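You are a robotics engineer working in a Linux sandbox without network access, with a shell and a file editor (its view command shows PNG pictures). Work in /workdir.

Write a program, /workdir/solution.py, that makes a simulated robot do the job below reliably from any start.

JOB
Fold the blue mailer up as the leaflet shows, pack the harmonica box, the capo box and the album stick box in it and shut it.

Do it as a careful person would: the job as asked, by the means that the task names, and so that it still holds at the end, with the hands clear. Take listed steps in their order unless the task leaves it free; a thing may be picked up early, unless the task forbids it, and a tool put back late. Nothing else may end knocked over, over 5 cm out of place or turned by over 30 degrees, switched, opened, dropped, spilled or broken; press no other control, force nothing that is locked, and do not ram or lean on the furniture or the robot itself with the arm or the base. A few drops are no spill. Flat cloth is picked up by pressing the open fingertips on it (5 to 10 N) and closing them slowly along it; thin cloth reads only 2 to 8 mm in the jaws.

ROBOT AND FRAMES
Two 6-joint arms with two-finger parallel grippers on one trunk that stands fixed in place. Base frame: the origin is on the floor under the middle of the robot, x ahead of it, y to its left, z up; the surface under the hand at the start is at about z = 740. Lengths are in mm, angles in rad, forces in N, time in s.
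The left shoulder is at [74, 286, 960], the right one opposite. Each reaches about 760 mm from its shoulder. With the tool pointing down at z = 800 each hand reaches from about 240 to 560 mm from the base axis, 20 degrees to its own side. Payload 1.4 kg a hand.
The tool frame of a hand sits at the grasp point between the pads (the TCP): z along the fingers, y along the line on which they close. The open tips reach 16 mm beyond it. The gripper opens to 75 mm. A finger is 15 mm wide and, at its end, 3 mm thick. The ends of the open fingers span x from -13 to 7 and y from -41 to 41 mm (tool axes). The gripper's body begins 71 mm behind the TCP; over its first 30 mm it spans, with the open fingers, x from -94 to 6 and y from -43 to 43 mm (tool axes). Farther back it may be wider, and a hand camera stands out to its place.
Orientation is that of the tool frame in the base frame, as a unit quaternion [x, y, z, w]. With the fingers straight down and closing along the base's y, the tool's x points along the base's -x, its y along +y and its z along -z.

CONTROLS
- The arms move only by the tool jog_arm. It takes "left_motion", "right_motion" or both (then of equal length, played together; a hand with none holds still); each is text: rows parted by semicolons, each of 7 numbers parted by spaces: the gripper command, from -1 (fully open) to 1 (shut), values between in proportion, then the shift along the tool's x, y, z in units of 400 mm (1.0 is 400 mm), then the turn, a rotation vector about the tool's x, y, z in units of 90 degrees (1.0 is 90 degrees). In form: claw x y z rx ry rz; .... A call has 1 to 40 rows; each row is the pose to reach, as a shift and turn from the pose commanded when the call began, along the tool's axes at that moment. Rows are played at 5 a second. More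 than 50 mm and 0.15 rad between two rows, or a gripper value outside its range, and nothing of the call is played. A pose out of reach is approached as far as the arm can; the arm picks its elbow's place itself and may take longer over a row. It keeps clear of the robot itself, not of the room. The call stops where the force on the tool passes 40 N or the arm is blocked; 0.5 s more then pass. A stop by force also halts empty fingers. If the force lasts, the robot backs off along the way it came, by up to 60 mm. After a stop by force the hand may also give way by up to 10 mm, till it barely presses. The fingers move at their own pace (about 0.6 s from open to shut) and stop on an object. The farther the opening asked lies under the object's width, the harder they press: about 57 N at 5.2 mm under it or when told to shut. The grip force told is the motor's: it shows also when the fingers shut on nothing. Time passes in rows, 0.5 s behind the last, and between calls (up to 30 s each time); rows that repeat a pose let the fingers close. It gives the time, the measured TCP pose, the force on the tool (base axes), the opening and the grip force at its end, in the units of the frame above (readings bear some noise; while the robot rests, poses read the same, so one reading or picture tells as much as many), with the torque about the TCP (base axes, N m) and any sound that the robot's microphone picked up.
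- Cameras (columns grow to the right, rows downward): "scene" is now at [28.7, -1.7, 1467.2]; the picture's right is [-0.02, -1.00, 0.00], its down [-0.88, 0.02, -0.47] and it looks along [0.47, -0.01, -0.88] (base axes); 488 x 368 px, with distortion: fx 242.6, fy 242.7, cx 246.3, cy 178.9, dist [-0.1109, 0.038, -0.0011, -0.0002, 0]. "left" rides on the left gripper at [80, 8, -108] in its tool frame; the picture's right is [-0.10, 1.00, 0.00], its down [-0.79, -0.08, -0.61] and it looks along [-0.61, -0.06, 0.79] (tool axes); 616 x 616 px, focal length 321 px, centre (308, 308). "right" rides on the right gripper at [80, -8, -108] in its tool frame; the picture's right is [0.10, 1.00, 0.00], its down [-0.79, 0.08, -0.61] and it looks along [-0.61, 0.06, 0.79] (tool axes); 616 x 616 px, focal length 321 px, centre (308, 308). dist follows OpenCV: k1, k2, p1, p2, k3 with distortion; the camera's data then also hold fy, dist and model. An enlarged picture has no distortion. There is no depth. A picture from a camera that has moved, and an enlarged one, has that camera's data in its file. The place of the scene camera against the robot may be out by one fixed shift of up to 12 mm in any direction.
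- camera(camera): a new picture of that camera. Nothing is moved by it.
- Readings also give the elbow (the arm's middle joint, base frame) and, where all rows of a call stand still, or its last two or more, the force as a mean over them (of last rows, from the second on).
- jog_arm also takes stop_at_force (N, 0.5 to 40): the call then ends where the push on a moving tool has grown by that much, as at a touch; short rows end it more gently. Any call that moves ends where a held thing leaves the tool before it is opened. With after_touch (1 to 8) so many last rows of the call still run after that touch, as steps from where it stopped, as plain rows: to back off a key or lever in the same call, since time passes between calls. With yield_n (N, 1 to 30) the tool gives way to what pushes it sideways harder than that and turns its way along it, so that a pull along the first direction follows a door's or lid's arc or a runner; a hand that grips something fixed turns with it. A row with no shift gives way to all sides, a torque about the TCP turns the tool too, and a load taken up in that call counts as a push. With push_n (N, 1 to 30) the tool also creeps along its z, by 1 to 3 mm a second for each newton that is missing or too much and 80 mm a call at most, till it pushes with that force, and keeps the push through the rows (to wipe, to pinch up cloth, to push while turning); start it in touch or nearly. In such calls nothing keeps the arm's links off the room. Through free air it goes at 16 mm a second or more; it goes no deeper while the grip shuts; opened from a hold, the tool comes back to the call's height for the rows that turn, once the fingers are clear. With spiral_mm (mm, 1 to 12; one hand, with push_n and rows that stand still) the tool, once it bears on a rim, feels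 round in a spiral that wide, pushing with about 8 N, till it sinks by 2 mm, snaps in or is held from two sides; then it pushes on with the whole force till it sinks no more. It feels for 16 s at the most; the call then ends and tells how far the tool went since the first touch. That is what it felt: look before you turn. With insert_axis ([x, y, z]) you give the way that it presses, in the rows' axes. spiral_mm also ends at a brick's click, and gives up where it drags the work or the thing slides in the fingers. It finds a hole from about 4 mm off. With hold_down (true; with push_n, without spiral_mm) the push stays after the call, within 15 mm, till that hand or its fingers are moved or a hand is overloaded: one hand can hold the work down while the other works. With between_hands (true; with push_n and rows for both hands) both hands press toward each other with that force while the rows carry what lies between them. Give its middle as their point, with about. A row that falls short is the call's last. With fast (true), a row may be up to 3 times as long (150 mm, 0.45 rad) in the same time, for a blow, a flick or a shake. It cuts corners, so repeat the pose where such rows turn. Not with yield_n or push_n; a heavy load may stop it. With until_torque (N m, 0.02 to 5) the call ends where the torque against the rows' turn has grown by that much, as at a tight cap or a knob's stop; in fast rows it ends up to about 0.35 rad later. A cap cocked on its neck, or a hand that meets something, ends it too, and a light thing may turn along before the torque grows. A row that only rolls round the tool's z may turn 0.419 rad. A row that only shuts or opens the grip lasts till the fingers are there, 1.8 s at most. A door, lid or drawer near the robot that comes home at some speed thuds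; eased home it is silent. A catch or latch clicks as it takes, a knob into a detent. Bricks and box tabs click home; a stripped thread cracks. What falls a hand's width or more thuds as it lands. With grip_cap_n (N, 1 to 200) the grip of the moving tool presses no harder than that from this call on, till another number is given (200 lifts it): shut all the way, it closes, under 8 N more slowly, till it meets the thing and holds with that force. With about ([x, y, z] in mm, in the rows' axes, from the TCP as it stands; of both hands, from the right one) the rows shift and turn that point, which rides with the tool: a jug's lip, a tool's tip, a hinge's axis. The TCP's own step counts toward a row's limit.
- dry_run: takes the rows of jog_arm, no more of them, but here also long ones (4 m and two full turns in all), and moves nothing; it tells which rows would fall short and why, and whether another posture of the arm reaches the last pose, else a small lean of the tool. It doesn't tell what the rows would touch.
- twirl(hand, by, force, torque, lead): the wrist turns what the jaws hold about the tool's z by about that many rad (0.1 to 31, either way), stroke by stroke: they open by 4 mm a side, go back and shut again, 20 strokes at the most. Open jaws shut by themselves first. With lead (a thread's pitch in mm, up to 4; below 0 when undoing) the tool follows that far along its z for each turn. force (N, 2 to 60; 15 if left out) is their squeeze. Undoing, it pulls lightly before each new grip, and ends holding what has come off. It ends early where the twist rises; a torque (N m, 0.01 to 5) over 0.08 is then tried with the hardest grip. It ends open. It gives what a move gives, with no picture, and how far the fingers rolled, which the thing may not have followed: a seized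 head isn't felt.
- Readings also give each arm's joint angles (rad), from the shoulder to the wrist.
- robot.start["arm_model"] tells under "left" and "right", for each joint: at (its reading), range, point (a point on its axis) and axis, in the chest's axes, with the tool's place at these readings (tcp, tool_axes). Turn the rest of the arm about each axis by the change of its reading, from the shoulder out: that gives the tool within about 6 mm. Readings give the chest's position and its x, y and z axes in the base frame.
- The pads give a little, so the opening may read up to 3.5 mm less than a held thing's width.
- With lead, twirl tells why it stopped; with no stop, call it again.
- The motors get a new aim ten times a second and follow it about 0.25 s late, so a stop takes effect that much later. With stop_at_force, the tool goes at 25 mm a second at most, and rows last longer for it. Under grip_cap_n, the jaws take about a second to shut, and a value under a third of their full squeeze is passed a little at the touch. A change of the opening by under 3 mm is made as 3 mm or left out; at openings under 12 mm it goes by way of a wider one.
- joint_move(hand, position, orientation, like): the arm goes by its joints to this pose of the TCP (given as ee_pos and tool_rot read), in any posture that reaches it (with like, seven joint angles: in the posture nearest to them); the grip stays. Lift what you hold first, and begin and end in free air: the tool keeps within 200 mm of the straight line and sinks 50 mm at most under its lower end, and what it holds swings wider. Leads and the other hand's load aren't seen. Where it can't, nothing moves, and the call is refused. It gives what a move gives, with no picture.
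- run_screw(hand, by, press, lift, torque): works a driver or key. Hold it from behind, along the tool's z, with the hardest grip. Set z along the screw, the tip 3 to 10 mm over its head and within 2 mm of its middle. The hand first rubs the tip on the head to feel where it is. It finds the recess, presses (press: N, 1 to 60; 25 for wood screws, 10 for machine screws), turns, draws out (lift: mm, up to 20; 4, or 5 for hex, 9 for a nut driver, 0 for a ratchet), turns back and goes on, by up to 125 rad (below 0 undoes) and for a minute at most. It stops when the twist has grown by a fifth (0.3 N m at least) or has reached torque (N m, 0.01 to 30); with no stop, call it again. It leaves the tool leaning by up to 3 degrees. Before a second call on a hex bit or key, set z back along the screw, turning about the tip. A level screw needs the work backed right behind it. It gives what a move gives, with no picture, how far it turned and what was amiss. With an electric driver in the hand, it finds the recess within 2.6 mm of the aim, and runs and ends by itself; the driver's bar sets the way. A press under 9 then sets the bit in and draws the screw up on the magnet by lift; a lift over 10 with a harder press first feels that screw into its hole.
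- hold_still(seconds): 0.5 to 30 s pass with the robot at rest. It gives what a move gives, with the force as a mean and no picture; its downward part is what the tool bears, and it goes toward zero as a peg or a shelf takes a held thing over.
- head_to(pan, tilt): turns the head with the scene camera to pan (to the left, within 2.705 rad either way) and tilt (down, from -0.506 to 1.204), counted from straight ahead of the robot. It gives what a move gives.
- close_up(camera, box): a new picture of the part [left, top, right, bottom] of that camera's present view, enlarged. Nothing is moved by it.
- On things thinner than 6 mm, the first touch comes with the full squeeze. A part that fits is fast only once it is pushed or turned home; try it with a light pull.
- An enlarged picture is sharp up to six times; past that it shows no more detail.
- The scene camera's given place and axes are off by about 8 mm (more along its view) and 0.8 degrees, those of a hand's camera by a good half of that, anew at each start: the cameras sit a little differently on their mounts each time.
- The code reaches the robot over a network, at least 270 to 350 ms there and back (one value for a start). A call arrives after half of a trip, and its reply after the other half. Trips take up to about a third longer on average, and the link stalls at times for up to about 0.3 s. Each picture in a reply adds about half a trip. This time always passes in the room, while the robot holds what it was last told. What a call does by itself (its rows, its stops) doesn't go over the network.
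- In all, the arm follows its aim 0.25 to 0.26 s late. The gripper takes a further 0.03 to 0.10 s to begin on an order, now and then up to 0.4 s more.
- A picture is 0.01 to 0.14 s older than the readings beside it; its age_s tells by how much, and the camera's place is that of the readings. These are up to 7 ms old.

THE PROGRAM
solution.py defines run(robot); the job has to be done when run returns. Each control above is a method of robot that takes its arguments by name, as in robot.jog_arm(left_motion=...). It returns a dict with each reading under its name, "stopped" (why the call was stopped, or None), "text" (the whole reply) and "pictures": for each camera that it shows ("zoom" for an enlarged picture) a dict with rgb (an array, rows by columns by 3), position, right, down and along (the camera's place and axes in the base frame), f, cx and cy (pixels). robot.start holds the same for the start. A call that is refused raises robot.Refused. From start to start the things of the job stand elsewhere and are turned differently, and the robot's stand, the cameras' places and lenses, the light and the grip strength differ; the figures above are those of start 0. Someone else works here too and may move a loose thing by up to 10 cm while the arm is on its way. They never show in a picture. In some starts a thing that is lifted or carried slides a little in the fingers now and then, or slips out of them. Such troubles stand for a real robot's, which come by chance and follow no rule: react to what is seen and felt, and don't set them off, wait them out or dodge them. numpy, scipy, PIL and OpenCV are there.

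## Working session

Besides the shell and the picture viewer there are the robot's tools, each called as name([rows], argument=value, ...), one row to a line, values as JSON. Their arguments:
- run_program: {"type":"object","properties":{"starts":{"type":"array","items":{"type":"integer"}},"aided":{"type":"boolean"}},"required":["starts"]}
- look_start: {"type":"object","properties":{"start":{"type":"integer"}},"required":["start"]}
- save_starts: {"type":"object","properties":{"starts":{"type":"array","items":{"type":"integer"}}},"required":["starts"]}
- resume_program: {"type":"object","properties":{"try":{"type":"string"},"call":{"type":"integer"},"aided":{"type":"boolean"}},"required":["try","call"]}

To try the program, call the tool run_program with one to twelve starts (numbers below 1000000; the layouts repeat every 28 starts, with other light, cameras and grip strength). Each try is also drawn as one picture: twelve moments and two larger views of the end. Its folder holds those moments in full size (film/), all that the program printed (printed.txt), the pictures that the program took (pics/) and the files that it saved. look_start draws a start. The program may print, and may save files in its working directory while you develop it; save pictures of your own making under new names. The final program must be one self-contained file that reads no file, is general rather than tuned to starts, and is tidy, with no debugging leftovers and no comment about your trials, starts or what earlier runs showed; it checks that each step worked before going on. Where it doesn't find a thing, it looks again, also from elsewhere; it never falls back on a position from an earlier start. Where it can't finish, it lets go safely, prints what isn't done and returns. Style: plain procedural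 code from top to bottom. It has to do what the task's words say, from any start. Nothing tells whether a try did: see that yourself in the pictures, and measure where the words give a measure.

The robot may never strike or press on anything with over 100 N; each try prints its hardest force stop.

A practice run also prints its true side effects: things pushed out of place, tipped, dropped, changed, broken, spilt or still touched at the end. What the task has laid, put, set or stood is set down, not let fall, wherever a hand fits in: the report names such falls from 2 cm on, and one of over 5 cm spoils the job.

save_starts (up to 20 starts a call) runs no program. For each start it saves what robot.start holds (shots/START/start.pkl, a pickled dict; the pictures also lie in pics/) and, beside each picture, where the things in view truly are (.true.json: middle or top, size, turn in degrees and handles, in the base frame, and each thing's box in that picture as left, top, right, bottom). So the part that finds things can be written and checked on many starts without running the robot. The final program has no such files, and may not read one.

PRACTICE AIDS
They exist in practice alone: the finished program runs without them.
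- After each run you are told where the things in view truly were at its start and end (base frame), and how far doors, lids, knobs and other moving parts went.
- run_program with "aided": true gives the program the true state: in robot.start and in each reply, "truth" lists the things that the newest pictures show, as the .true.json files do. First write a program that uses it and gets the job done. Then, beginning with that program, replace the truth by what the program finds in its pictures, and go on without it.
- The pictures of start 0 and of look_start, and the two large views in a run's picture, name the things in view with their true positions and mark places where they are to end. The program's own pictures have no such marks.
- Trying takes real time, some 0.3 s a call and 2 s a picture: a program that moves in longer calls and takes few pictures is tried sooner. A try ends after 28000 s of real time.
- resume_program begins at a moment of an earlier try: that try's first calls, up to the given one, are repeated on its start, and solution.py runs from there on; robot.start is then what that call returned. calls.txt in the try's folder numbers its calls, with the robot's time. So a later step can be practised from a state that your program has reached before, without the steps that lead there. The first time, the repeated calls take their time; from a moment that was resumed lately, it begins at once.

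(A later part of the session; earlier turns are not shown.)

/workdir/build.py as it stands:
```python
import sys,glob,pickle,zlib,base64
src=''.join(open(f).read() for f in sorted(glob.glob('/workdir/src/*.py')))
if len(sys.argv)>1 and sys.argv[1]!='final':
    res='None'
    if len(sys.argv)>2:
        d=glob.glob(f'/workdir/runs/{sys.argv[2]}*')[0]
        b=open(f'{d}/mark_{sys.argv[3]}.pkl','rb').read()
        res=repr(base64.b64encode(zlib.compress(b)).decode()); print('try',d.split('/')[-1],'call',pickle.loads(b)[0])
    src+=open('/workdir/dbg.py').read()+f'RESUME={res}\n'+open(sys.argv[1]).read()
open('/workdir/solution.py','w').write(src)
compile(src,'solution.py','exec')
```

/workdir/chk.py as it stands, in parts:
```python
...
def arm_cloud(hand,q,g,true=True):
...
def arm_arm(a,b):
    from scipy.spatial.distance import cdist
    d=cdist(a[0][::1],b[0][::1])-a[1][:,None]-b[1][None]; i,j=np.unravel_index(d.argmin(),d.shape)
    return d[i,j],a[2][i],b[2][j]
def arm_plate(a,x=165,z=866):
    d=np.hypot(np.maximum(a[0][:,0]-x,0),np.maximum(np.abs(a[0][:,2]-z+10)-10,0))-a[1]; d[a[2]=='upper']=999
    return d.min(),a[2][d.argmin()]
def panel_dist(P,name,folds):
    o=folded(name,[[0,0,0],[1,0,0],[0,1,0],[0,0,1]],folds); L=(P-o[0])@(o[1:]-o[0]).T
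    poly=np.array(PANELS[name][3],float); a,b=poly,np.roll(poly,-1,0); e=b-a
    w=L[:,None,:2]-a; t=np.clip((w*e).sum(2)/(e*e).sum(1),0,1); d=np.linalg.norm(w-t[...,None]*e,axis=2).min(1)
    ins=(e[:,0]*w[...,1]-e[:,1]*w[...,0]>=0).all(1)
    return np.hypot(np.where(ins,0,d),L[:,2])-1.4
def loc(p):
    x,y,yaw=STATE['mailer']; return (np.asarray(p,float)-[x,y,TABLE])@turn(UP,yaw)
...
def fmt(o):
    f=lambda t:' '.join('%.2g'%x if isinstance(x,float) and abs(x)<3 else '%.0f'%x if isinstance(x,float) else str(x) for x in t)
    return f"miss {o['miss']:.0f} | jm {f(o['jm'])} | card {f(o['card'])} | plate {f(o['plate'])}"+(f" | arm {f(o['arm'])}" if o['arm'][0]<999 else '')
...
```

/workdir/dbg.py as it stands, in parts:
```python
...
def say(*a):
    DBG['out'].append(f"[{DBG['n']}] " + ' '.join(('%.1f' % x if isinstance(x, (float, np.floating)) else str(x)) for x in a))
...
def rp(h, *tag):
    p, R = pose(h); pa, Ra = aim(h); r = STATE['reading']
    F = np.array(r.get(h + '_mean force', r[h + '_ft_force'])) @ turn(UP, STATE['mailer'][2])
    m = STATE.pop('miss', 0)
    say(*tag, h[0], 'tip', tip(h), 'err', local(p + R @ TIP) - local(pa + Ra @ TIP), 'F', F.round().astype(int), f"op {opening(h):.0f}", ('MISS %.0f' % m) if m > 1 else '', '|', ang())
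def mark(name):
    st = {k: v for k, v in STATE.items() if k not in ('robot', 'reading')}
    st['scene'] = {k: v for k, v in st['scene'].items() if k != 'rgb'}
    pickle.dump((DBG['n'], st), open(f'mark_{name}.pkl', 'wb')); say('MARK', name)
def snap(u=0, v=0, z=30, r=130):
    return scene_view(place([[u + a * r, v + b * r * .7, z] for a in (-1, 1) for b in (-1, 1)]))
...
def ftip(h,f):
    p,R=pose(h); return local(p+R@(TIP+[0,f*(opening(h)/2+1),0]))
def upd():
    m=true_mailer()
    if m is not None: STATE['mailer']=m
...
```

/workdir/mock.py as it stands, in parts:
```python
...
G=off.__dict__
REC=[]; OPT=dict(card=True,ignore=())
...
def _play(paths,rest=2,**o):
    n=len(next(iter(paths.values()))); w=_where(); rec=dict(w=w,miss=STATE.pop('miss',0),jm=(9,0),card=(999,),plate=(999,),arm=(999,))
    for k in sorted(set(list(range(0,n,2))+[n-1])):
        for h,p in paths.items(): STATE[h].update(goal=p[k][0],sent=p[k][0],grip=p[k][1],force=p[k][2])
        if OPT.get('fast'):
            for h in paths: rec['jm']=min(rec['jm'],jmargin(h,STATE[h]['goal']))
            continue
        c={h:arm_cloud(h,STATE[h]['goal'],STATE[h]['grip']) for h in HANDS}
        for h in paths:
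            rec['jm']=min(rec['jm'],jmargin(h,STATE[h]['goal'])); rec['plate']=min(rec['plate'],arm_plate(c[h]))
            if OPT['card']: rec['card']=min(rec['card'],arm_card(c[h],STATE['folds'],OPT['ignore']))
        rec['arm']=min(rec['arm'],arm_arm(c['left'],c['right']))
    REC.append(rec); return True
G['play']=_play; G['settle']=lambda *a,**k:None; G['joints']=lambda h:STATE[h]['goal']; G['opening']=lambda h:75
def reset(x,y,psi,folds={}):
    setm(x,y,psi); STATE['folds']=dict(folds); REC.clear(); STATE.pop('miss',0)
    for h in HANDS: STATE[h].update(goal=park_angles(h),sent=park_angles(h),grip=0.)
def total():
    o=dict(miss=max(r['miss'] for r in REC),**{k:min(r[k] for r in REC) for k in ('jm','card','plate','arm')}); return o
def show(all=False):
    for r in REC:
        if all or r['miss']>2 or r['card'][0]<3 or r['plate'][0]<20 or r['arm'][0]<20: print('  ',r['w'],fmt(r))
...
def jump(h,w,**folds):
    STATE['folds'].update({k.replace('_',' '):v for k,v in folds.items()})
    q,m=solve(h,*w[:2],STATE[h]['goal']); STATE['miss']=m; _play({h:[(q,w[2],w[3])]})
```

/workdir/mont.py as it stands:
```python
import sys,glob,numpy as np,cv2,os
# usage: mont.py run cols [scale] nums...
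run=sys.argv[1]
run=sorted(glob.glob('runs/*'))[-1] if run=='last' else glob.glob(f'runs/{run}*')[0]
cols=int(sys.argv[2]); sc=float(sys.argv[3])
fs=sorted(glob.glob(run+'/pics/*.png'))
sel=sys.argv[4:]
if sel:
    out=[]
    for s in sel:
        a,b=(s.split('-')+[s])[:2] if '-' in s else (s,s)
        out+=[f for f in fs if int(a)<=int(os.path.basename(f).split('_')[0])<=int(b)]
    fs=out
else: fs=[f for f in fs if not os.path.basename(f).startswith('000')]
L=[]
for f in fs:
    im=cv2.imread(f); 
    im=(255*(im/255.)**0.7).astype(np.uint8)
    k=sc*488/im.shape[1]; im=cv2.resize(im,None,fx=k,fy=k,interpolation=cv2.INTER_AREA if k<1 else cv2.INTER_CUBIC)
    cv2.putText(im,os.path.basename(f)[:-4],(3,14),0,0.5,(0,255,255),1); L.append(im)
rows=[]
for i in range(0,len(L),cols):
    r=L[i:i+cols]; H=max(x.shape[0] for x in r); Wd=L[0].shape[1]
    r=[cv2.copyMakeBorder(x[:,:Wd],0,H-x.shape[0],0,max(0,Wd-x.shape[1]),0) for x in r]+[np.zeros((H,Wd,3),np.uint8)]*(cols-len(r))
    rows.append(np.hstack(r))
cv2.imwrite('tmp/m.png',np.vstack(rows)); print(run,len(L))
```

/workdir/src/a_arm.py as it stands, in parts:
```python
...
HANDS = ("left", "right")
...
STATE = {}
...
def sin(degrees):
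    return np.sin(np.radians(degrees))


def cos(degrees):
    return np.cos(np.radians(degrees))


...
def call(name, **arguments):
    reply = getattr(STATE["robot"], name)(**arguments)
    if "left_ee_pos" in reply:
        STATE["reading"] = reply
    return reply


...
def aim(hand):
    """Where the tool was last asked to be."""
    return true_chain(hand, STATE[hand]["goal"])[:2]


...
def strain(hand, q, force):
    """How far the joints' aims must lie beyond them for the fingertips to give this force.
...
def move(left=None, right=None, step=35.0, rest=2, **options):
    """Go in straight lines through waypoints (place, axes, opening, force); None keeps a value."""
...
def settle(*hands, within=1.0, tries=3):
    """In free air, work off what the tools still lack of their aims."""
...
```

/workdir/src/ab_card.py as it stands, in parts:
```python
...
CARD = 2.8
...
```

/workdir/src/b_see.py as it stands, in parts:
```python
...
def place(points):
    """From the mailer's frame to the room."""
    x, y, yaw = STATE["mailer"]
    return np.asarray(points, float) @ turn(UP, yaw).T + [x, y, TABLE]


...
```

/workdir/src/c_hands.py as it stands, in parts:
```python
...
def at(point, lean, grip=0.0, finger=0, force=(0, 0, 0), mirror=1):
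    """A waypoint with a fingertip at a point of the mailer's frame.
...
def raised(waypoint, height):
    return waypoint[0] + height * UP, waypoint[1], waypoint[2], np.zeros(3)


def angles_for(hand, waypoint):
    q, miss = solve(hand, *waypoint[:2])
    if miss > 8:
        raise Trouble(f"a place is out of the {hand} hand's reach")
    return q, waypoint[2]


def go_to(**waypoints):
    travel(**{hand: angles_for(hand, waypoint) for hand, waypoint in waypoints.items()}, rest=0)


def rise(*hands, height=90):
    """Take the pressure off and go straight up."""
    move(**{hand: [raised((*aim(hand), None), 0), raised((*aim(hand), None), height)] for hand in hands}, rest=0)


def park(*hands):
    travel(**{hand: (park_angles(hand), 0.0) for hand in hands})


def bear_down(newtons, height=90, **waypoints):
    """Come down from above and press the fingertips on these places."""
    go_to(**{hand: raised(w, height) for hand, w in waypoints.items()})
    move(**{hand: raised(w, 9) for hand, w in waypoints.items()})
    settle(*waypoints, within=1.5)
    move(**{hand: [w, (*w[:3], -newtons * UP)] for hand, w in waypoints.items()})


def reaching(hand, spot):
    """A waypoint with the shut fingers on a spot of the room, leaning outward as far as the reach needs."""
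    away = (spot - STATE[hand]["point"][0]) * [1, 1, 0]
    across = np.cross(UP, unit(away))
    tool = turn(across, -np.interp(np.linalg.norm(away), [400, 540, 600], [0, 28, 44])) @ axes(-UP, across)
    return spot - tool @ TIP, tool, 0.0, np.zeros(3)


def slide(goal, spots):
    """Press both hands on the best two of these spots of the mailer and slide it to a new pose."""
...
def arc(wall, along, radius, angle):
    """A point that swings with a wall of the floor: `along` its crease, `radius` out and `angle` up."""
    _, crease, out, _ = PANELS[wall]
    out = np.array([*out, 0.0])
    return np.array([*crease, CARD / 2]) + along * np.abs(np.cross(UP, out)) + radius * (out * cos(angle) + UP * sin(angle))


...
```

```bash
cd /workdir; cat > t.py <<'EOF'
from mock import *
def front(hp,ho,cam,pitch,u,t2):
    g=45; o=(cam,30,pitch)
    bear_down(15,left=at((*hp,CARD),ho))
    go_to(right=at((u,-140,50),(o[0],10,o[2]),g,1))
    move(right=[at((u,-140,5),o,g,1),at((u,-122,5),o,g,1)],step=12)
    for a in (30,60,80,100,120,138): jump('right',at(arc('front',u,55,a),(cam,np.interp(a,[50,110],[30,t2]),pitch),np.interp(a,[60,110],[45,30]),1),front=a+3)
    c=arm_cloud('left',STATE['left']['goal'],0); P=loc(c[0])
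    return min((panel_dist(P,n,dict(front=a))-c[1]).min() for a in range(80,146,8) for n in ('front','left front ear')), next(a for a in range(90,30,-3) if min((panel_dist(P,n,dict(back=a))-c[1]).min() for n in ('back','lid','flap','left back ear'))>0)
OPT['ignore']=('front',); OPT['card']=False
for x,y,psi in [(405,190,10)]:
  for hp,ho in [((-30,27),(180,0,20)),((-40,27),(180,-8,20))]:
   for a in [(-15,25,45,50),(0,25,45,50),(0,35,45,50),(0,30,55,55),(15,30,55,50)]:
    reset(x,y,psi,{'front':14,'left inner':16,'right inner':16,'left wing':28,'back':83})
    try: r=front(hp,ho,*a); print(hp,ho,a,fmt(total()),np.round(r),[round(k['arm'][0]) for k in REC[-4:]],[round(k['plate'][0]) for k in REC[-7:]])
    except Trouble as e: print(x,y,psi,a,e)
EOF
python3 t.py
```

```text
(-30, 27) (180, 0, 20) (-15, 25, 45, 50) miss 0 | jm 0.28 4 | card 999 | plate 29 body | arm 4 body fing [ 8. 87.] [25, 17, 10, 4] [29, 54, 72, 73, 68, 66, 73]
(-30, 27) (180, 0, 20) (0, 25, 45, 50) miss 0 | jm 0.28 4 | card 999 | plate 19 body | arm 8 body fing [ 8. 87.] [26, 19, 13, 8] [19, 45, 63, 64, 68, 75, 77]
(-30, 27) (180, 0, 20) (0, 35, 45, 50) miss 0 | jm 0.29 4 | card 999 | plate 20 body | arm 10 body fing [ 8. 87.] [26, 19, 14, 10] [20, 48, 66, 66, 69, 74, 73]
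(-30, 27) (180, 0, 20) (0, 30, 55, 55) miss 0 | jm 0.29 4 | card 999 | plate 21 body | arm 16 body fing [ 8. 87.] [29, 23, 20, 16] [21, 48, 64, 61, 64, 58, 56]
(-30, 27) (180, 0, 20) (15, 30, 55, 50) miss 0 | jm 0.29 4 | card 999 | plate 21 body | arm 15 body fing [ 8. 87.] [29, 22, 19, 15] [21, 47, 65, 68, 72, 85, 89]
(-40, 27) (180, -8, 20) (-15, 25, 45, 50) miss 0 | jm 0.28 4 | card 999 | plate 29 body | arm 1.1 body fing [-1. 81.] [16, 9, 2, 1] [29, 54, 72, 73, 68, 66, 73]
(-40, 27) (180, -8, 20) (0, 25, 45, 50) miss 0 | jm 0.28 4 | card 999 | plate 19 body | arm 1.7 body fing [-1. 81.] [13, 8, 4, 2] [19, 45, 63, 64, 68, 75, 77]
(-40, 27) (180, -8, 20) (0, 35, 45, 50) miss 0 | jm 0.3 4 | card 999 | plate 20 body | arm 9 body fing [-1. 81.] [16, 12, 11, 9] [20, 48, 66, 66, 69, 74, 73]
(-40, 27) (180, -8, 20) (0, 30, 55, 55) miss 0 | jm 0.29 4 | card 999 | plate 21 body | arm 14 body fing [-1. 81.] [23, 20, 17, 14] [21, 48, 64, 61, 64, 58, 56]
(-40, 27) (180, -8, 20) (15, 30, 55, 50) miss 0 | jm 0.29 4 | card 999 | plate 21 body | arm 18 body tip [-1. 81.] [19, 18, 19, 19] [21, 47, 65, 68, 72, 85, 89]
```

```bash
cd /workdir; python3 - <<'EOF'
s=open('mock.py').read()
s=s.replace("        rec['arm']=min(rec['arm'],arm_arm(c['left'],c['right']))\n","""        rec['arm']=min(rec['arm'],arm_arm(c['left'],c['right']))
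        if any(np.linalg.norm(STATE[h]['force'])>5 for h in HANDS):
            c={h:arm_cloud(h,STATE[h]['goal']+strain(h,STATE[h]['goal'],STATE[h]['force']),STATE[h]['grip']) for h in HANDS}
            d=arm_arm(c['left'],c['right']); rec['arm']=min(rec['arm'],(d[0],d[1]+'*',d[2]))
            for h in paths: d=arm_plate(c[h]); rec['plate']=min(rec['plate'],(d[0],d[1]+'*'))
""").replace("grip=0.)","grip=0.,force=np.zeros(3))")
open('mock.py','w').write(s)
s=open('t.py').read()
s=s.replace("[((-30,27),(180,0,20)),((-40,27),(180,-8,20))]","[((-45,27),(180,0,20)),((-55,27),(180,0,15)),((-55,27),(195,0,20))]").replace("[(-15,25,45,50),(0,25,45,50),(0,35,45,50),(0,30,55,55),(15,30,55,50)]","[(-10,30,50,50),(0,30,55,55),(10,30,60,50)]")
open('t.py','w').write(s)
EOF
python3 t.py
```

```text
(-45, 27) (180, 0, 20) (-10, 30, 50, 50) miss 0 | jm 0.29 4 | card 999 | plate 24 body | arm 14 body fing [ 8. 87.] [35, 28, 21, 14] [24, 50, 68, 69, 71, 70, 72]
(-45, 27) (180, 0, 20) (0, 30, 55, 55) miss 0 | jm 0.29 4 | card 999 | plate 21 body | arm 25 body fing [ 8. 87.] [36, 33, 29, 25] [21, 48, 64, 61, 64, 58, 56]
(-45, 27) (180, 0, 20) (10, 30, 60, 50) miss 0 | jm 0.29 4 | card 999 | plate 21 body | arm 30 body fing [ 8. 87.] [37, 35, 32, 30] [21, 48, 66, 67, 71, 84, 84]
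(-55, 27) (180, 0, 15) (-10, 30, 50, 50) miss 0 | jm 0.29 4 | card 999 | plate 24 body | arm 15 body fing [10. 87.] [34, 27, 21, 15] [24, 50, 68, 69, 71, 70, 72]
(-55, 27) (180, 0, 15) (0, 30, 55, 55) miss 0 | jm 0.29 4 | card 999 | plate 21 body | arm 24 body fing [10. 87.] [36, 32, 28, 24] [21, 48, 64, 61, 64, 58, 56]
(-55, 27) (180, 0, 15) (10, 30, 60, 50) miss 0 | jm 0.29 4 | card 999 | plate 21 body | arm 30 body fing [10. 87.] [37, 34, 32, 30] [21, 48, 66, 67, 71, 84, 84]
(-55, 27) (195, 0, 20) (-10, 30, 50, 50) miss 0 | jm 0.29 4 | card 999 | plate 24 body | arm 23 body* fing [ 4. 72.] [38, 34, 29, 23] [24, 50, 68, 69, 71, 70, 72]
(-55, 27) (195, 0, 20) (0, 30, 55, 55) miss 0 | jm 0.29 4 | card 999 | plate 21 body | arm 30 body* fing [ 4. 72.] [38, 36, 34, 30] [21, 48, 64, 61, 64, 58, 56]
(-55, 27) (195, 0, 20) (10, 30, 60, 50) miss 0 | jm 0.29 4 | card 999 | plate 21 body | arm 37 body* fing [ 4. 72.] [38, 37, 38, 37] [21, 48, 66, 67, 71, 84, 84]
```

```bash
cd /workdir; cat > e.py <<'EOF'
def ear(end,top,m=1):
    t=-1 if end=='front' else 1
    o=(0,0,52)
    E=lambda r,a,F=0,z=34: at((100+r*cos(a),t*(62-r*sin(a)),z),o,force=F*np.array([-sin(a),-t*cos(a),0]),mirror=m)
    h='right' if m>0 else 'left'
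    move(**{h:[E(90,-14,0,60),E(85,-14),E(44,-22)]}); rp(h,'behind ear')
    for a in (30,70,100,top):
        move(**{h:[E(42,a-20,1.5),E(42,a,1.5)]},step=10); rp(h,a)
    call('hold_still',seconds=6); snap(60*m,0,50,150)
    move(**{h:[E(42,100),E(42,70),at((150,0,50),o,mirror=m),at((200,0,70),o,mirror=m)]}); rp(h,'out')
def experiment():
    upd(); STATE['verbose']=1
    slide(np.array([405,190,10-90.]),np.array([(135,-40,CARD),(-135,-40,CARD)])); upd(); say(STATE['mailer']); STATE['verbose']=0
    move(right=raised((*aim('right'),None),30)); park('right')
    bear_down(18,left=at((-45,27,CARD),(180,0,20))); upd()
    u=55; o=(0,30,30); g=45
    go_to(right=at((u,-140,50),(0,10,30),g,1)); move(right=at((u,-140,7),o,g,1)); settle('right')
    move(right=[at((u,-140,5),o,g,1),at((u,-122,5),o,g,1)],step=8); rp('right','under',ftip('right',1))
    B=lambda a,F=0: at(arc('front',u,np.interp(a,[60,100],[58,52]),a),(0,np.interp(a,[50,110],[30,55]),30),np.interp(a,[60,110],[45,30]),1,force=F*np.array([0,sin(a),cos(a)]))
    move(right=[B(a,min(a/15,3.5)) for a in range(10,91,10)],step=12); rp('right',90)
    move(right=[B(a,4) for a in range(100,141,10)],step=12); rp('right',140)
    call('hold_still',seconds=8); snap(20,-40,40,170); rp('right')
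    move(right=[B(a) for a in (125,110,90,70)]+[at((u+10,-110,60),(0,35,30),30,1),at((150,-110,70),(0,10,40),0,0)]); rp('right','away')
    rise('left',height=12); upd(); bear_down(18,14,left=at((-62,5,CARD),(180,0,28))); upd()
    mark('front')
    ear('front',122); upd()
    ear('back',122); upd()
    snap(30,0,50,190)
    mark('ears')
EOF
python3 build.py e.py 029 back
```

```text
try 029_start0 call 142
```

resume_program(try="029_start0", call=142, aided=true)

```text
start 0: the program ran to its end; ended at 373 s after 13 calls; force stops 0; side effects: band mailer left back ear is still touched; band mailer left dust is still touched; picture: runs/030_start0/film.png
truly, at the start (base frame, mm): blue mailer middle [405.0, 129.0, 741.0], turned -77.0 degrees; harmonica box middle [435.0, -346.0, 756.0], turned 162.0 degrees; blue mailer inside top [409.0, 130.0, 743.0], turned -77.0 degrees; capo box middle [457.0, -277.0, 756.0], turned 162.0 degrees; album stick box middle [479.0, -209.0, 756.0], turned 162.0 degrees; blue mailer front wall middle [312.0, 107.0, 741.0], turned to 0.0 degrees (shut 90.0, open 0.0); blue mailer right front ear middle [342.0, -15.0, 741.0], turned to -0.0 degrees (shut 90.0, open 0.0); order board middle [457.0, -277.0, 744.0], turned 162.0 degrees; blue mailer right inner wall middle [455.0, -84.0, 741.0], turned to 0.0 degrees (shut 90.0, open 0.0); blue mailer right wall top middle [446.0, -46.0, 741.0], turned to 0.0 degrees (shut 90.0, open 0.0); blue mailer left front ear middle [284.0, 231.0, 741.0], turned to -0.0 degrees (shut 90.0, open 0.0); blue mailer right outer wall middle [437.0, -7.0, 741.0], turned to -0.0 degrees (shut 90.0, open 0.0); blue mailer left outer wall middle [373.0, 265.0, 741.0],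 turned to -0.0 degrees (shut 90.0, open 0.0); blue mailer back wall middle [498.0, 151.0, 741.0], turned to -0.0 degrees (shut 90.0, open 0.0); blue mailer right back ear middle [525.0, 28.0, 741.0], turned to 0.0 degrees (shut 90.0, open 0.0); blue mailer left wall top middle [364.0, 304.0, 741.0], turned to 0.0 degrees (shut 90.0, open 0.0)
truly, at the end (base frame, mm): blue mailer middle [559.0, 50.0, 742.0], turned -54.0 degrees; harmonica box middle [435.0, -346.0, 756.0], turned 162.0 degrees; blue mailer inside top [562.0, 52.0, 743.0], turned -54.0 degrees; capo box middle [457.0, -277.0, 756.0], turned 162.0 degrees; album stick box middle [479.0, -209.0, 756.0], turned 162.0 degrees; blue mailer left back ear middle [542.0, 194.0, 775.0], turned to -5.6 degrees (shut 90.0, open 0.0); blue mailer left lid wing middle [532.0, 172.0, 863.0], turned to 32.0 degrees (shut 90.0, open 0.0); blue mailer left outer wall middle [476.0, 162.0, 742.0], turned to 0.4 degrees (shut 90.0, open 0.0); blue mailer left wall top middle [453.0, 195.0, 742.0], turned to -1.4 degrees (shut 90.0, open 0.0); blue mailer left inner wall middle [430.0, 225.0, 750.0], turned to 14.5 degrees (shut 90.0, open 0.0); blue mailer back wall middle [615.0, 91.0, 777.0], turned to 73.7 degrees (shut 90.0, open 0.0); blue mailer lid middle [611.0, 88.0, 867.0], turned to 31.3 degrees (shut 90.0, open 0.0); blue mailer left front ear middle [409.0, 97.0, 751.0], turned to 0.9 degrees (shut 90.0, open 0.0); blue mailer tuck flap middle [593.0, 74.0, 954.0], turned to -1.2 degrees (shut 90.0, open 0.0); blue mailer front wall middle [483.0, -6.0, 751.0], turned to 15.2 degrees (shut 90.0, open 0.0); blue mailer right lid wing middle [682.0, -8.0, 867.0], turned to -1.1 degrees (shut 90.0, open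 0.0)
truly, parts that move: blue mailer front wall turns from 90 (shut) to 0 (open) degrees: 0 at the start, 0 to 15.2 on the way, 15.2 at the end; blue mailer right front ear turns from 90 (shut) to 0 (open) degrees: -0 at the start, -0 to 1.2 on the way, 0.6 at the end; blue mailer right inner wall turns from 90 (shut) to 0 (open) degrees: 0 at the start, 0 to 16.4 on the way, 16.4 at the end; blue mailer right wall top turns from 90 (shut) to 0 (open) degrees: 0 at the start, -1.5 to 0 on the way, -0.2 at the end; blue mailer left front ear turns from 90 (shut) to 0 (open) degrees: -0 at the start, -0 to 1.2 on the way, 0.9 at the end; blue mailer right outer wall turns from 90 (shut) to 0 (open) degrees: -0 at the start, -0 to 2.2 on the way, 0 at the end; blue mailer left outer wall turns from 90 (shut) to 0 (open) degrees: -0 at the start, -1 to 0.4 on the way, 0.4 at the end; blue mailer back wall turns from 90 (shut) to 0 (open) degrees: -0 at the start, -0 to 142 on the way, 73.7 at the end
^^^^^^^^^^
  File "solution.py", line 278, in settle
    send(rows)
    ~~~~^^^^^^
  File "solution.py", line 181, in send
    reply = call("jog_arm", **motions, **options)
  File "solution.py", line 744, in call
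    r = _call(name, **kw); DBG['n'] += 1
  File "solution.py", line 66, in call
    reply = getattr(STATE["robot"], name)(**arguments)
           ~~~~~~~~~~~~^^
Refused: row 1 steps farther than a row can; nothing moved
```

```bash
cd /workdir; cat $(ls -d runs/* | tail -1)/out.txt; python3 mont.py last 4 0.9
```

```text
[149] before rise l tip [-135.9  -29.6    1.6] err [-1.2 -1.  -1.2] F [-1 -5 10] op 0  | bw=91 fw=15 l=10 lbe=-1 lfe=1 liw=6 llw=28 low=-1 lwt=-5 rbe=-1 rfe=1 rlw=-1 | off [43 96 37] tilt 0 z742
[149] before rise r tip [138.6 -42.6  -1.3] err [ 2.6 -2.5 -4.1] F [-3  1 11] op 0  | bw=91 fw=15 l=10 lbe=-1 lfe=1 liw=6 llw=28 low=-1 lwt=-5 rbe=-1 rfe=1 rlw=-1 | off [43 96 37] tilt 0 z742
[150] [506.8 162.9 -42. ]
[154] Traceback (most recent call last):
  File "solution.py", line 797, in run
    experiment()
    ~~~~~~~~~~^^
  File "solution.py", line 829, in experiment
    bear_down(18,left=at((-45,27,CARD),(180,0,20))); upd()
    ~~~~~~~~~^^^^^^^^^^^^^^^^^^^^^^^^^^^^^^^^^^^^^^
  File "solution.py", line 658, in bear_down
    settle(*waypoints, within=1.5)
    ~~~~~~^^^^^^^^^^^^^^^^^^^^^^^^
  File "solution.py", line 278, in settle
    send(rows)
    ~~~~^^^^^^
  File "solution.py", line 181, in send
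    reply = call("jog_arm", **motions, **options)
  File "solution.py", line 744, in call
    r = _call(name, **kw); DBG['n'] += 1
  File "solution.py", line 66, in call
    reply = getattr(STATE["robot"], name)(**arguments)
           ~~~~~~~~~~~~^^
Refused: row 1 steps farther than a row can; nothing moved

runs/030_start0 1
```

View /workdir/tmp/m.png

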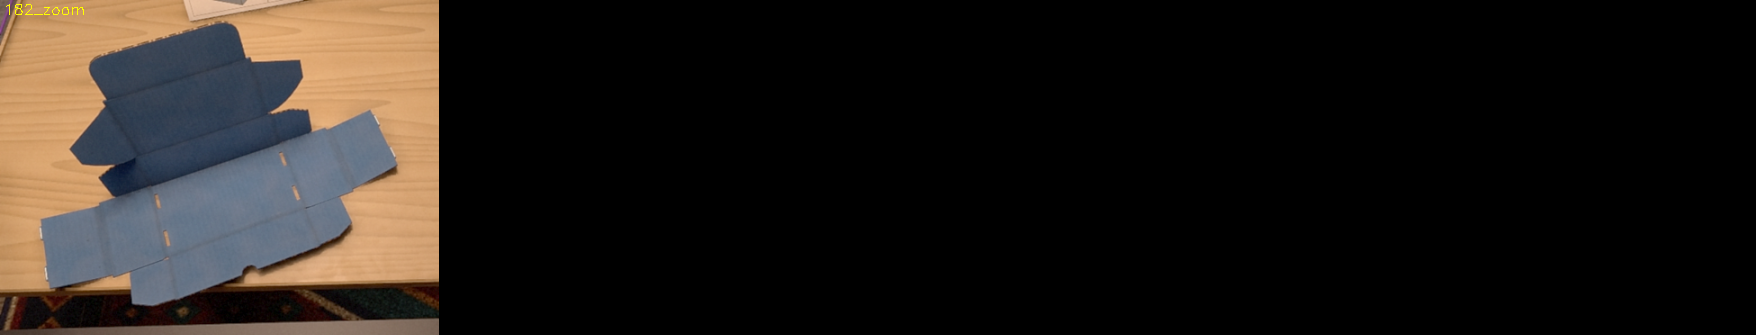

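```bash
cd /workdir; cat >> mock.py <<'EOF'
def say(*a): pass
rp=snap=upd=mark=ftip=ang=lambda *a,**k:0
call=G['call']=lambda *a,**k:{}
now=lambda n:90
EOF
cat > t.py <<'EOF'
from mock import *
reset(366,181,21,{'front':14,'left inner':16,'right inner':16,'left wing':28,'back':83})
for h in HANDS: print(loc(aim(h)[0]))
sp=np.array([(135,-40,CARD),(-135,-40,CARD)])
for h,k in (('left',1),('right',0)):
    w=raised(reaching(h,place(sp[k])),90); print(h,angles_for(h,w)[0].round(2))
    go_to(**{h:w})
show(True)
EOF
python3 t.py; python3 - <<'EOF'
import cv2,glob
d=sorted(glob.glob('/workdir/runs/030*'))[0]; print(sorted(glob.glob(d+'/film/*')))
EOF
cat runs/030*/calls.txt | tail -14 | cut -c1-150
```

```text
[-323.3   34.   253.5]
[ 601.  -320.8  253.4]
left [ 0.   0.1  2.2  0.8  1.6 -0. ]
right [0.8 0.8 1.3 0.9 1.6 0. ]
   <module>:7 miss 0 | jm 0.3 4 | card 2.4 body left wing | plate 91 cam | arm 544 elb elb
   <module>:7 miss 0 | jm 0.26 4 | card 38 body right wing | plate 133 cam | arm 108 body body
['/workdir/runs/030_start0/film/00_282s.png', '/workdir/runs/030_start0/film/01_298s.png', '/workdir/runs/030_start0/film/02_298s.png', '/workdir/runs/030_start0/film/03_315s.png', '/workdir/runs/030_start0/film/04_315s.png', '/workdir/runs/030_start0/film/05_334s.png', '/workdir/runs/030_start0/film/06_334s.png', '/workdir/runs/030_start0/film/07_352s.png', '/workdir/runs/030_start0/film/08_352s.png', '/workdir/runs/030_start0/film/09_372s.png', '/workdir/runs/030_start0/film/10_372s.png', '/workdir/runs/030_start0/film/11_373s.png']
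141 344.8 s jog_arm
142 345.1 s close_up
143 349.4 s jog_arm
144 351.3 s jog_arm
145 352.5 s jog_arm
146 353.7 s jog_arm
147 354.9 s jog_arm
148 356.9 s jog_arm
149 359.1 s jog_arm
150 361.3 s jog_arm
151 362.8 s jog_arm
152 367.4 s jog_arm
153 370.6 s jog_arm
154 372.4 s jog_arm
```

```bash
cd /workdir; ls; wc -l src/*.py *.py; cat src/a_arm.py
```

```text
build.py
chk.py
dbg.py
e.py
mock.py
mont.py
off.py
old
pics
rect.py
runs
shots
solution.py
src
start0
t.py
tmp
  294 src/a_arm.py
   51 src/ab_card.py
  265 src/b_see.py
  123 src/c_hands.py
   11 build.py
   91 chk.py
   80 dbg.py
   29 e.py
   45 mock.py
   26 mont.py
   15 off.py
   20 rect.py
  843 solution.py
    8 t.py
 1901 total
"""Fold the blue mailer, pack the three boxes and shut it.

Lengths are in mm and angles in degrees unless a name says otherwise.  The mailer's
frame has its origin on the table under the middle of the floor panel, u to the
right along its long side, v toward its back wall and z up.
"""
import cv2
import numpy as np
from scipy.ndimage import map_coordinates
from scipy.optimize import least_squares
from scipy.spatial.transform import Rotation

TABLE = 740.0
HANDS = ("left", "right")
JOINTS = [0, 1, 3, 4, 5, 6]
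OPEN = 75.0
TIP = np.array([1.0, 0.0, 16.0])
UP = np.array([0.0, 0.0, 1.0])
STIFFNESS = np.array([80.0, 80.0, 80.0, 12.0, 12.0, 12.0])  # N m per rad
STATE = {}


class Trouble(Exception):
    """A step of the job could not be done."""


# ---------------------------------------------------------------- geometry

def unit(v):
    v = np.asarray(v, float)
    return v / np.linalg.norm(v)


def spin(vector):
    """Rotation matrix of a rotation vector in radians."""
    return cv2.Rodrigues(np.asarray(vector, float))[0]


def spin_of(matrix):
    """Rotation vector of a rotation matrix."""
    return Rotation.from_matrix(matrix).as_rotvec()


def turn(axis, degrees):
    return spin(unit(axis) * np.radians(degrees))


def sin(degrees):
    return np.sin(np.radians(degrees))


def cos(degrees):
    return np.cos(np.radians(degrees))


def axes(pointing, closing):
    """Tool axes with the fingers along `pointing` and the jaws closing along `closing`."""
    z = unit(pointing)
    y = unit(np.asarray(closing, float) - z * np.dot(closing, z))
    return np.column_stack([np.cross(y, z), y, z])


# ---------------------------------------------------------------- the arms

def call(name, **arguments):
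    reply = getattr(STATE["robot"], name)(**arguments)
    if "left_ee_pos" in reply:
        STATE["reading"] = reply
    return reply


def joints(hand):
    return np.array(STATE["reading"][hand + "_joint angles"])[JOINTS]


def opening(hand):
    return STATE["reading"][hand + "_opening"]


def set_up_arm(hand, start):
    model = start["arm_model"][hand]
    chest = np.array(start["chest position"])
    axis = np.array(model["axis"])[JOINTS]
    arm = STATE[hand] = {
        "at": np.array(model["at"])[JOINTS],
        "range": np.array(model["range"])[JOINTS],
        "point": np.array(model["point"])[JOINTS] + chest,
        "axis": axis / np.linalg.norm(axis, axis=1)[:, None],
        "tcp": np.array(model["tcp"]) + chest,
        "tool": Rotation.from_matrix(np.array(model["tool_axes"]).T).as_matrix(),
        "errors": np.zeros(18),
        "play": np.array([4, 19, 11, 13, 12, 10]) / 1000,
        "bias": np.zeros(6),
        "way": np.zeros(6),
        "grip": OPEN,
        "force": np.zeros(3),
        "lags": [],
    }
    arm["goal"] = joints(hand)
    arm["sent"] = joints(hand)


def chain(hand, q):
    """Tool pose, joint points and joint axes as the motors' readings give them."""
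    arm = STATE[hand]
    rotation, shift, points, directions = np.eye(3), np.zeros(3), [], []
    for point, axis, angle in zip(arm["point"], arm["axis"], q - arm["at"]):
        points.append(rotation @ point + shift)
        directions.append(rotation @ axis)
        step = spin(axis * angle)
        shift = shift + rotation @ (point - step @ point)
        rotation = rotation @ step
    return rotation @ arm["tcp"] + shift, rotation @ arm["tool"], np.array(points), np.array(directions)


def true_chain(hand, q, errors=None):
    """The same with the arm's calibrated joint offsets and mounting error."""
    errors = STATE[hand]["errors"] if errors is None else errors
    p, tool, points, directions = chain(hand, q + errors[:6])
    lean, foot = spin(errors[9:12]), points[0]
    return (lean @ (p - foot) + foot + errors[6:9], lean @ tool,
            (points - foot) @ lean.T + foot + errors[6:9], directions @ lean.T)


def pose(hand):
    """Where the tool is now."""
    return true_chain(hand, joints(hand))[:2]


def aim(hand):
    """Where the tool was last asked to be."""
    return true_chain(hand, STATE[hand]["goal"])[:2]


def solve(hand, p, tool, q=None, margin=0.04):
    """Joint angles for a tool pose, and by how many mm they miss it."""
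    limits = STATE[hand]["range"]
    low, high = limits[:, 0] + margin, limits[:, 1] - margin
    if q is None:
        q = np.array([0.0, 0.7, 1.2, 0.8, 1.57, 0.0])
    for _ in range(40):
        at, now, points, directions = true_chain(hand, q)
        miss = np.r_[p - at, 100 * spin_of(tool @ now.T)]
        if np.linalg.norm(miss) < 0.05:
            break
        jacobian = np.vstack([np.cross(directions, at - points).T, 100 * directions.T])
        step = np.linalg.solve(jacobian.T @ jacobian + 20 * np.eye(6), jacobian.T @ miss)
        free = ~(((q <= low) & (step < 0)) | ((q >= high) & (step > 0)))
        if not free.all():
            jacobian = jacobian * free
            step = np.linalg.solve(jacobian.T @ jacobian + 20 * np.eye(6), jacobian.T @ miss)
        if np.abs(step).max() < 1e-4:
            break
        q = np.clip(q + step * min(1, 0.4 / np.abs(step).max()), low, high)
    return q, np.linalg.norm(miss)


def swing(hand, q):
    """Go by the joints; this also tells the robot's own aim afresh."""
    arm = STATE[hand]
    p, tool = chain(hand, q)[:2]
    call("joint_move", hand=hand, position=p.tolist(),
         orientation=Rotation.from_matrix(tool).as_quat().tolist(), like=np.insert(q, 2, 0).tolist())
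    arm.update(goal=q.copy(), sent=q.copy(), way=np.zeros(6), force=np.zeros(3))


def send(rows, **options):
    """Play rows of (joint angles, opening) for one hand or both; True if all were played."""
    count = len(next(iter(rows.values())))
    for first in range(0, count, 40):
        motions = {}
        for hand, part in rows.items():
            p0, tool0 = chain(hand, STATE[hand]["sent"])[:2]
            lines = []
            for q, grip in part[first:first + 40]:
                p, tool = chain(hand, q)[:2]
                row = [1 - 2 * grip / OPEN, *(tool0.T @ (p - p0) / 400), *(spin_of(tool0.T @ tool) / (np.pi / 2))]
                lines.append(" ".join("%.5f" % x for x in row))
            motions[hand + "_motion"] = ";".join(lines)
            STATE[hand].update(sent=q, grip=grip)
        reply = call("jog_arm", **motions, **options)
        if reply["stopped"] or "out of reach" in reply["text"]:
            for hand in rows:
                swing(hand, joints(hand))
            return False
    return True


def strain(hand, q, force):
    """How far the joints' aims must lie beyond them for the fingertips to give this force.

    The force is cut down where the tool would trail its aim so far that the arm counts as blocked.
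    """
    if not force.any():
        return np.zeros(6)
    p, tool, points, directions = true_chain(hand, q)
    give = np.cross(directions, p + tool @ TIP - points) @ force / 1000 / STIFFNESS
    return give * min(1, 0.28 / np.linalg.norm(give @ directions))


def play(paths, rest=2, **options):
    """Follow paths of (joint angles, opening, force), leading each joint by its friction play."""
    aims = {}
    for hand, path in paths.items():
        arm = STATE[hand]
        aims[hand] = [(arm["sent"], arm["grip"])]
        for q, grip, force in path:
            way = np.clip(arm["way"] + (q - arm["goal"]) / 0.002, -1, 1)
            led = q + strain(hand, q, force) + way * arm["play"] + arm["bias"]
            aims[hand].append((np.clip(led, arm["range"][:, 0] + 0.01, arm["range"][:, 1] - 0.01), grip))
            arm.update(goal=q, way=way, force=force)
    rows = {hand: [] for hand in paths}
    for k in range(1, len(next(iter(aims.values())))):
        parts = 1
        for hand in paths:
            (p0, tool0), (p1, tool1) = (chain(hand, aims[hand][i][0])[:2] for i in (k - 1, k))
            need = max(np.linalg.norm(p1 - p0) / 46, np.linalg.norm(spin_of(tool0.T @ tool1)) / 0.14)
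            parts = max(parts, int(np.ceil(need)))
        for hand in paths:
            (q0, _), (q1, grip) = aims[hand][k - 1:k + 1]
            rows[hand] += [(q0 + (q1 - q0) * (i + 1) / parts, grip) for i in range(parts)]
    return send({hand: part + part[-1:] * rest for hand, part in rows.items()}, **options)


def move(left=None, right=None, step=35.0, rest=2, **options):
    """Go in straight lines through waypoints (place, axes, opening, force); None keeps a value."""
    ways = {hand: way if isinstance(way, list) else [way]
            for hand, way in zip(HANDS, (left, right)) if way is not None}
    last = {hand: (*aim(hand), STATE[hand]["grip"], STATE[hand]["force"]) for hand in ways}
    angles = {hand: STATE[hand]["goal"] for hand in ways}
    paths = {hand: [] for hand in ways}
    for k in range(max(len(way) for way in ways.values())):
        ahead, count = {}, 1
        for hand, way in ways.items():
            given = (*way[min(k, len(way) - 1)], None, None, None)
            ahead[hand] = [old if new is None else new for old, new in zip(last[hand], given)]
            shift = np.linalg.norm(ahead[hand][0] - last[hand][0])
            twist = np.linalg.norm(spin_of(last[hand][1].T @ ahead[hand][1]))
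            press = np.linalg.norm(ahead[hand][3] - last[hand][3])
            count = max(count, int(np.ceil(max(shift / step, twist / 0.115, press / 4) - 0.02)))
        for hand in ways:
            (p0, tool0, _, force0), (p1, tool1, grip, force1) = last[hand], ahead[hand]
            twist = spin_of(tool0.T @ tool1)
            for share in np.arange(1, count + 1) / count:
                angles[hand], miss = solve(hand, p0 + (p1 - p0) * share, tool0 @ spin(twist * share), angles[hand])
                STATE["miss"] = max(STATE.get("miss", 0), miss)
                paths[hand].append((angles[hand], min(grip, OPEN), force0 + (force1 - force0) * share))
        last = ahead
    return play(paths, rest, **options)


def travel(left=None, right=None, rest=2):
    """Go by the joints to (joint angles, opening), both hands together."""
    goals = {hand: goal for hand, goal in zip(HANDS, (left, right)) if goal is not None}
    count = 1 + int(max(np.abs(q - STATE[hand]["goal"]).max() for hand, (q, _) in goals.items()) / 0.09)
    return play({hand: [(STATE[hand]["goal"] + (q - STATE[hand]["goal"]) * (i + 1) / count, grip, np.zeros(3))
                        for i in range(count)] for hand, (q, grip) in goals.items()}, rest)


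def settle(*hands, within=1.0, tries=3):
    """In free air, work off what the tools still lack of their aims."""
    for _ in range(tries):
        rows = {}
        for hand in hands:
            arm = STATE[hand]
            (p, tool), (p_aim, tool_aim) = pose(hand), aim(hand)
            if np.linalg.norm(p - p_aim) < within and np.linalg.norm(spin_of(tool.T @ tool_aim)) < 0.02 * within:
                continue
            lack = arm["goal"] - joints(hand)
            way = np.where(np.abs(lack) > 0.0012, np.sign(lack), arm["way"])
            onward = way * arm["way"] > 0.5
            led = np.where(onward, arm["sent"] + lack * (np.abs(lack) > 0.0012),
                           arm["goal"] + 0.9 * way * arm["play"] + arm["bias"])
            arm["way"] = way
            rows[hand] = [(np.clip(led, arm["range"][:, 0] + 0.01, arm["range"][:, 1] - 0.01), arm["grip"])] * 2
        if not rows:
            return
        send(rows)


def note_lag(hand):
    """Learn the joints' friction play from where a free move has come to rest."""
    arm = STATE[hand]
    arm["lags"].append((arm["way"].copy(), arm["sent"] - joints(hand)))
    way, lag = (np.array(column) for column in zip(*arm["lags"]))
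    for j in range(6):
        used = np.abs(way[:, j]) > 0.99
        rows = np.vstack([np.column_stack([way[used, j], np.ones(used.sum())]), [[0.5, 0], [0, 0.7]]])
        fit = np.linalg.lstsq(rows, np.r_[lag[used, j], 0.5 * arm["play"][j], 0], rcond=None)[0]
        arm["play"][j], arm["bias"][j] = np.clip(fit, [0, -0.012], [0.04, 0.012])


def park_angles(hand):
    return np.array([-0.65, 0.15, 1.6, 1.3, 1.57, -0.5])
```

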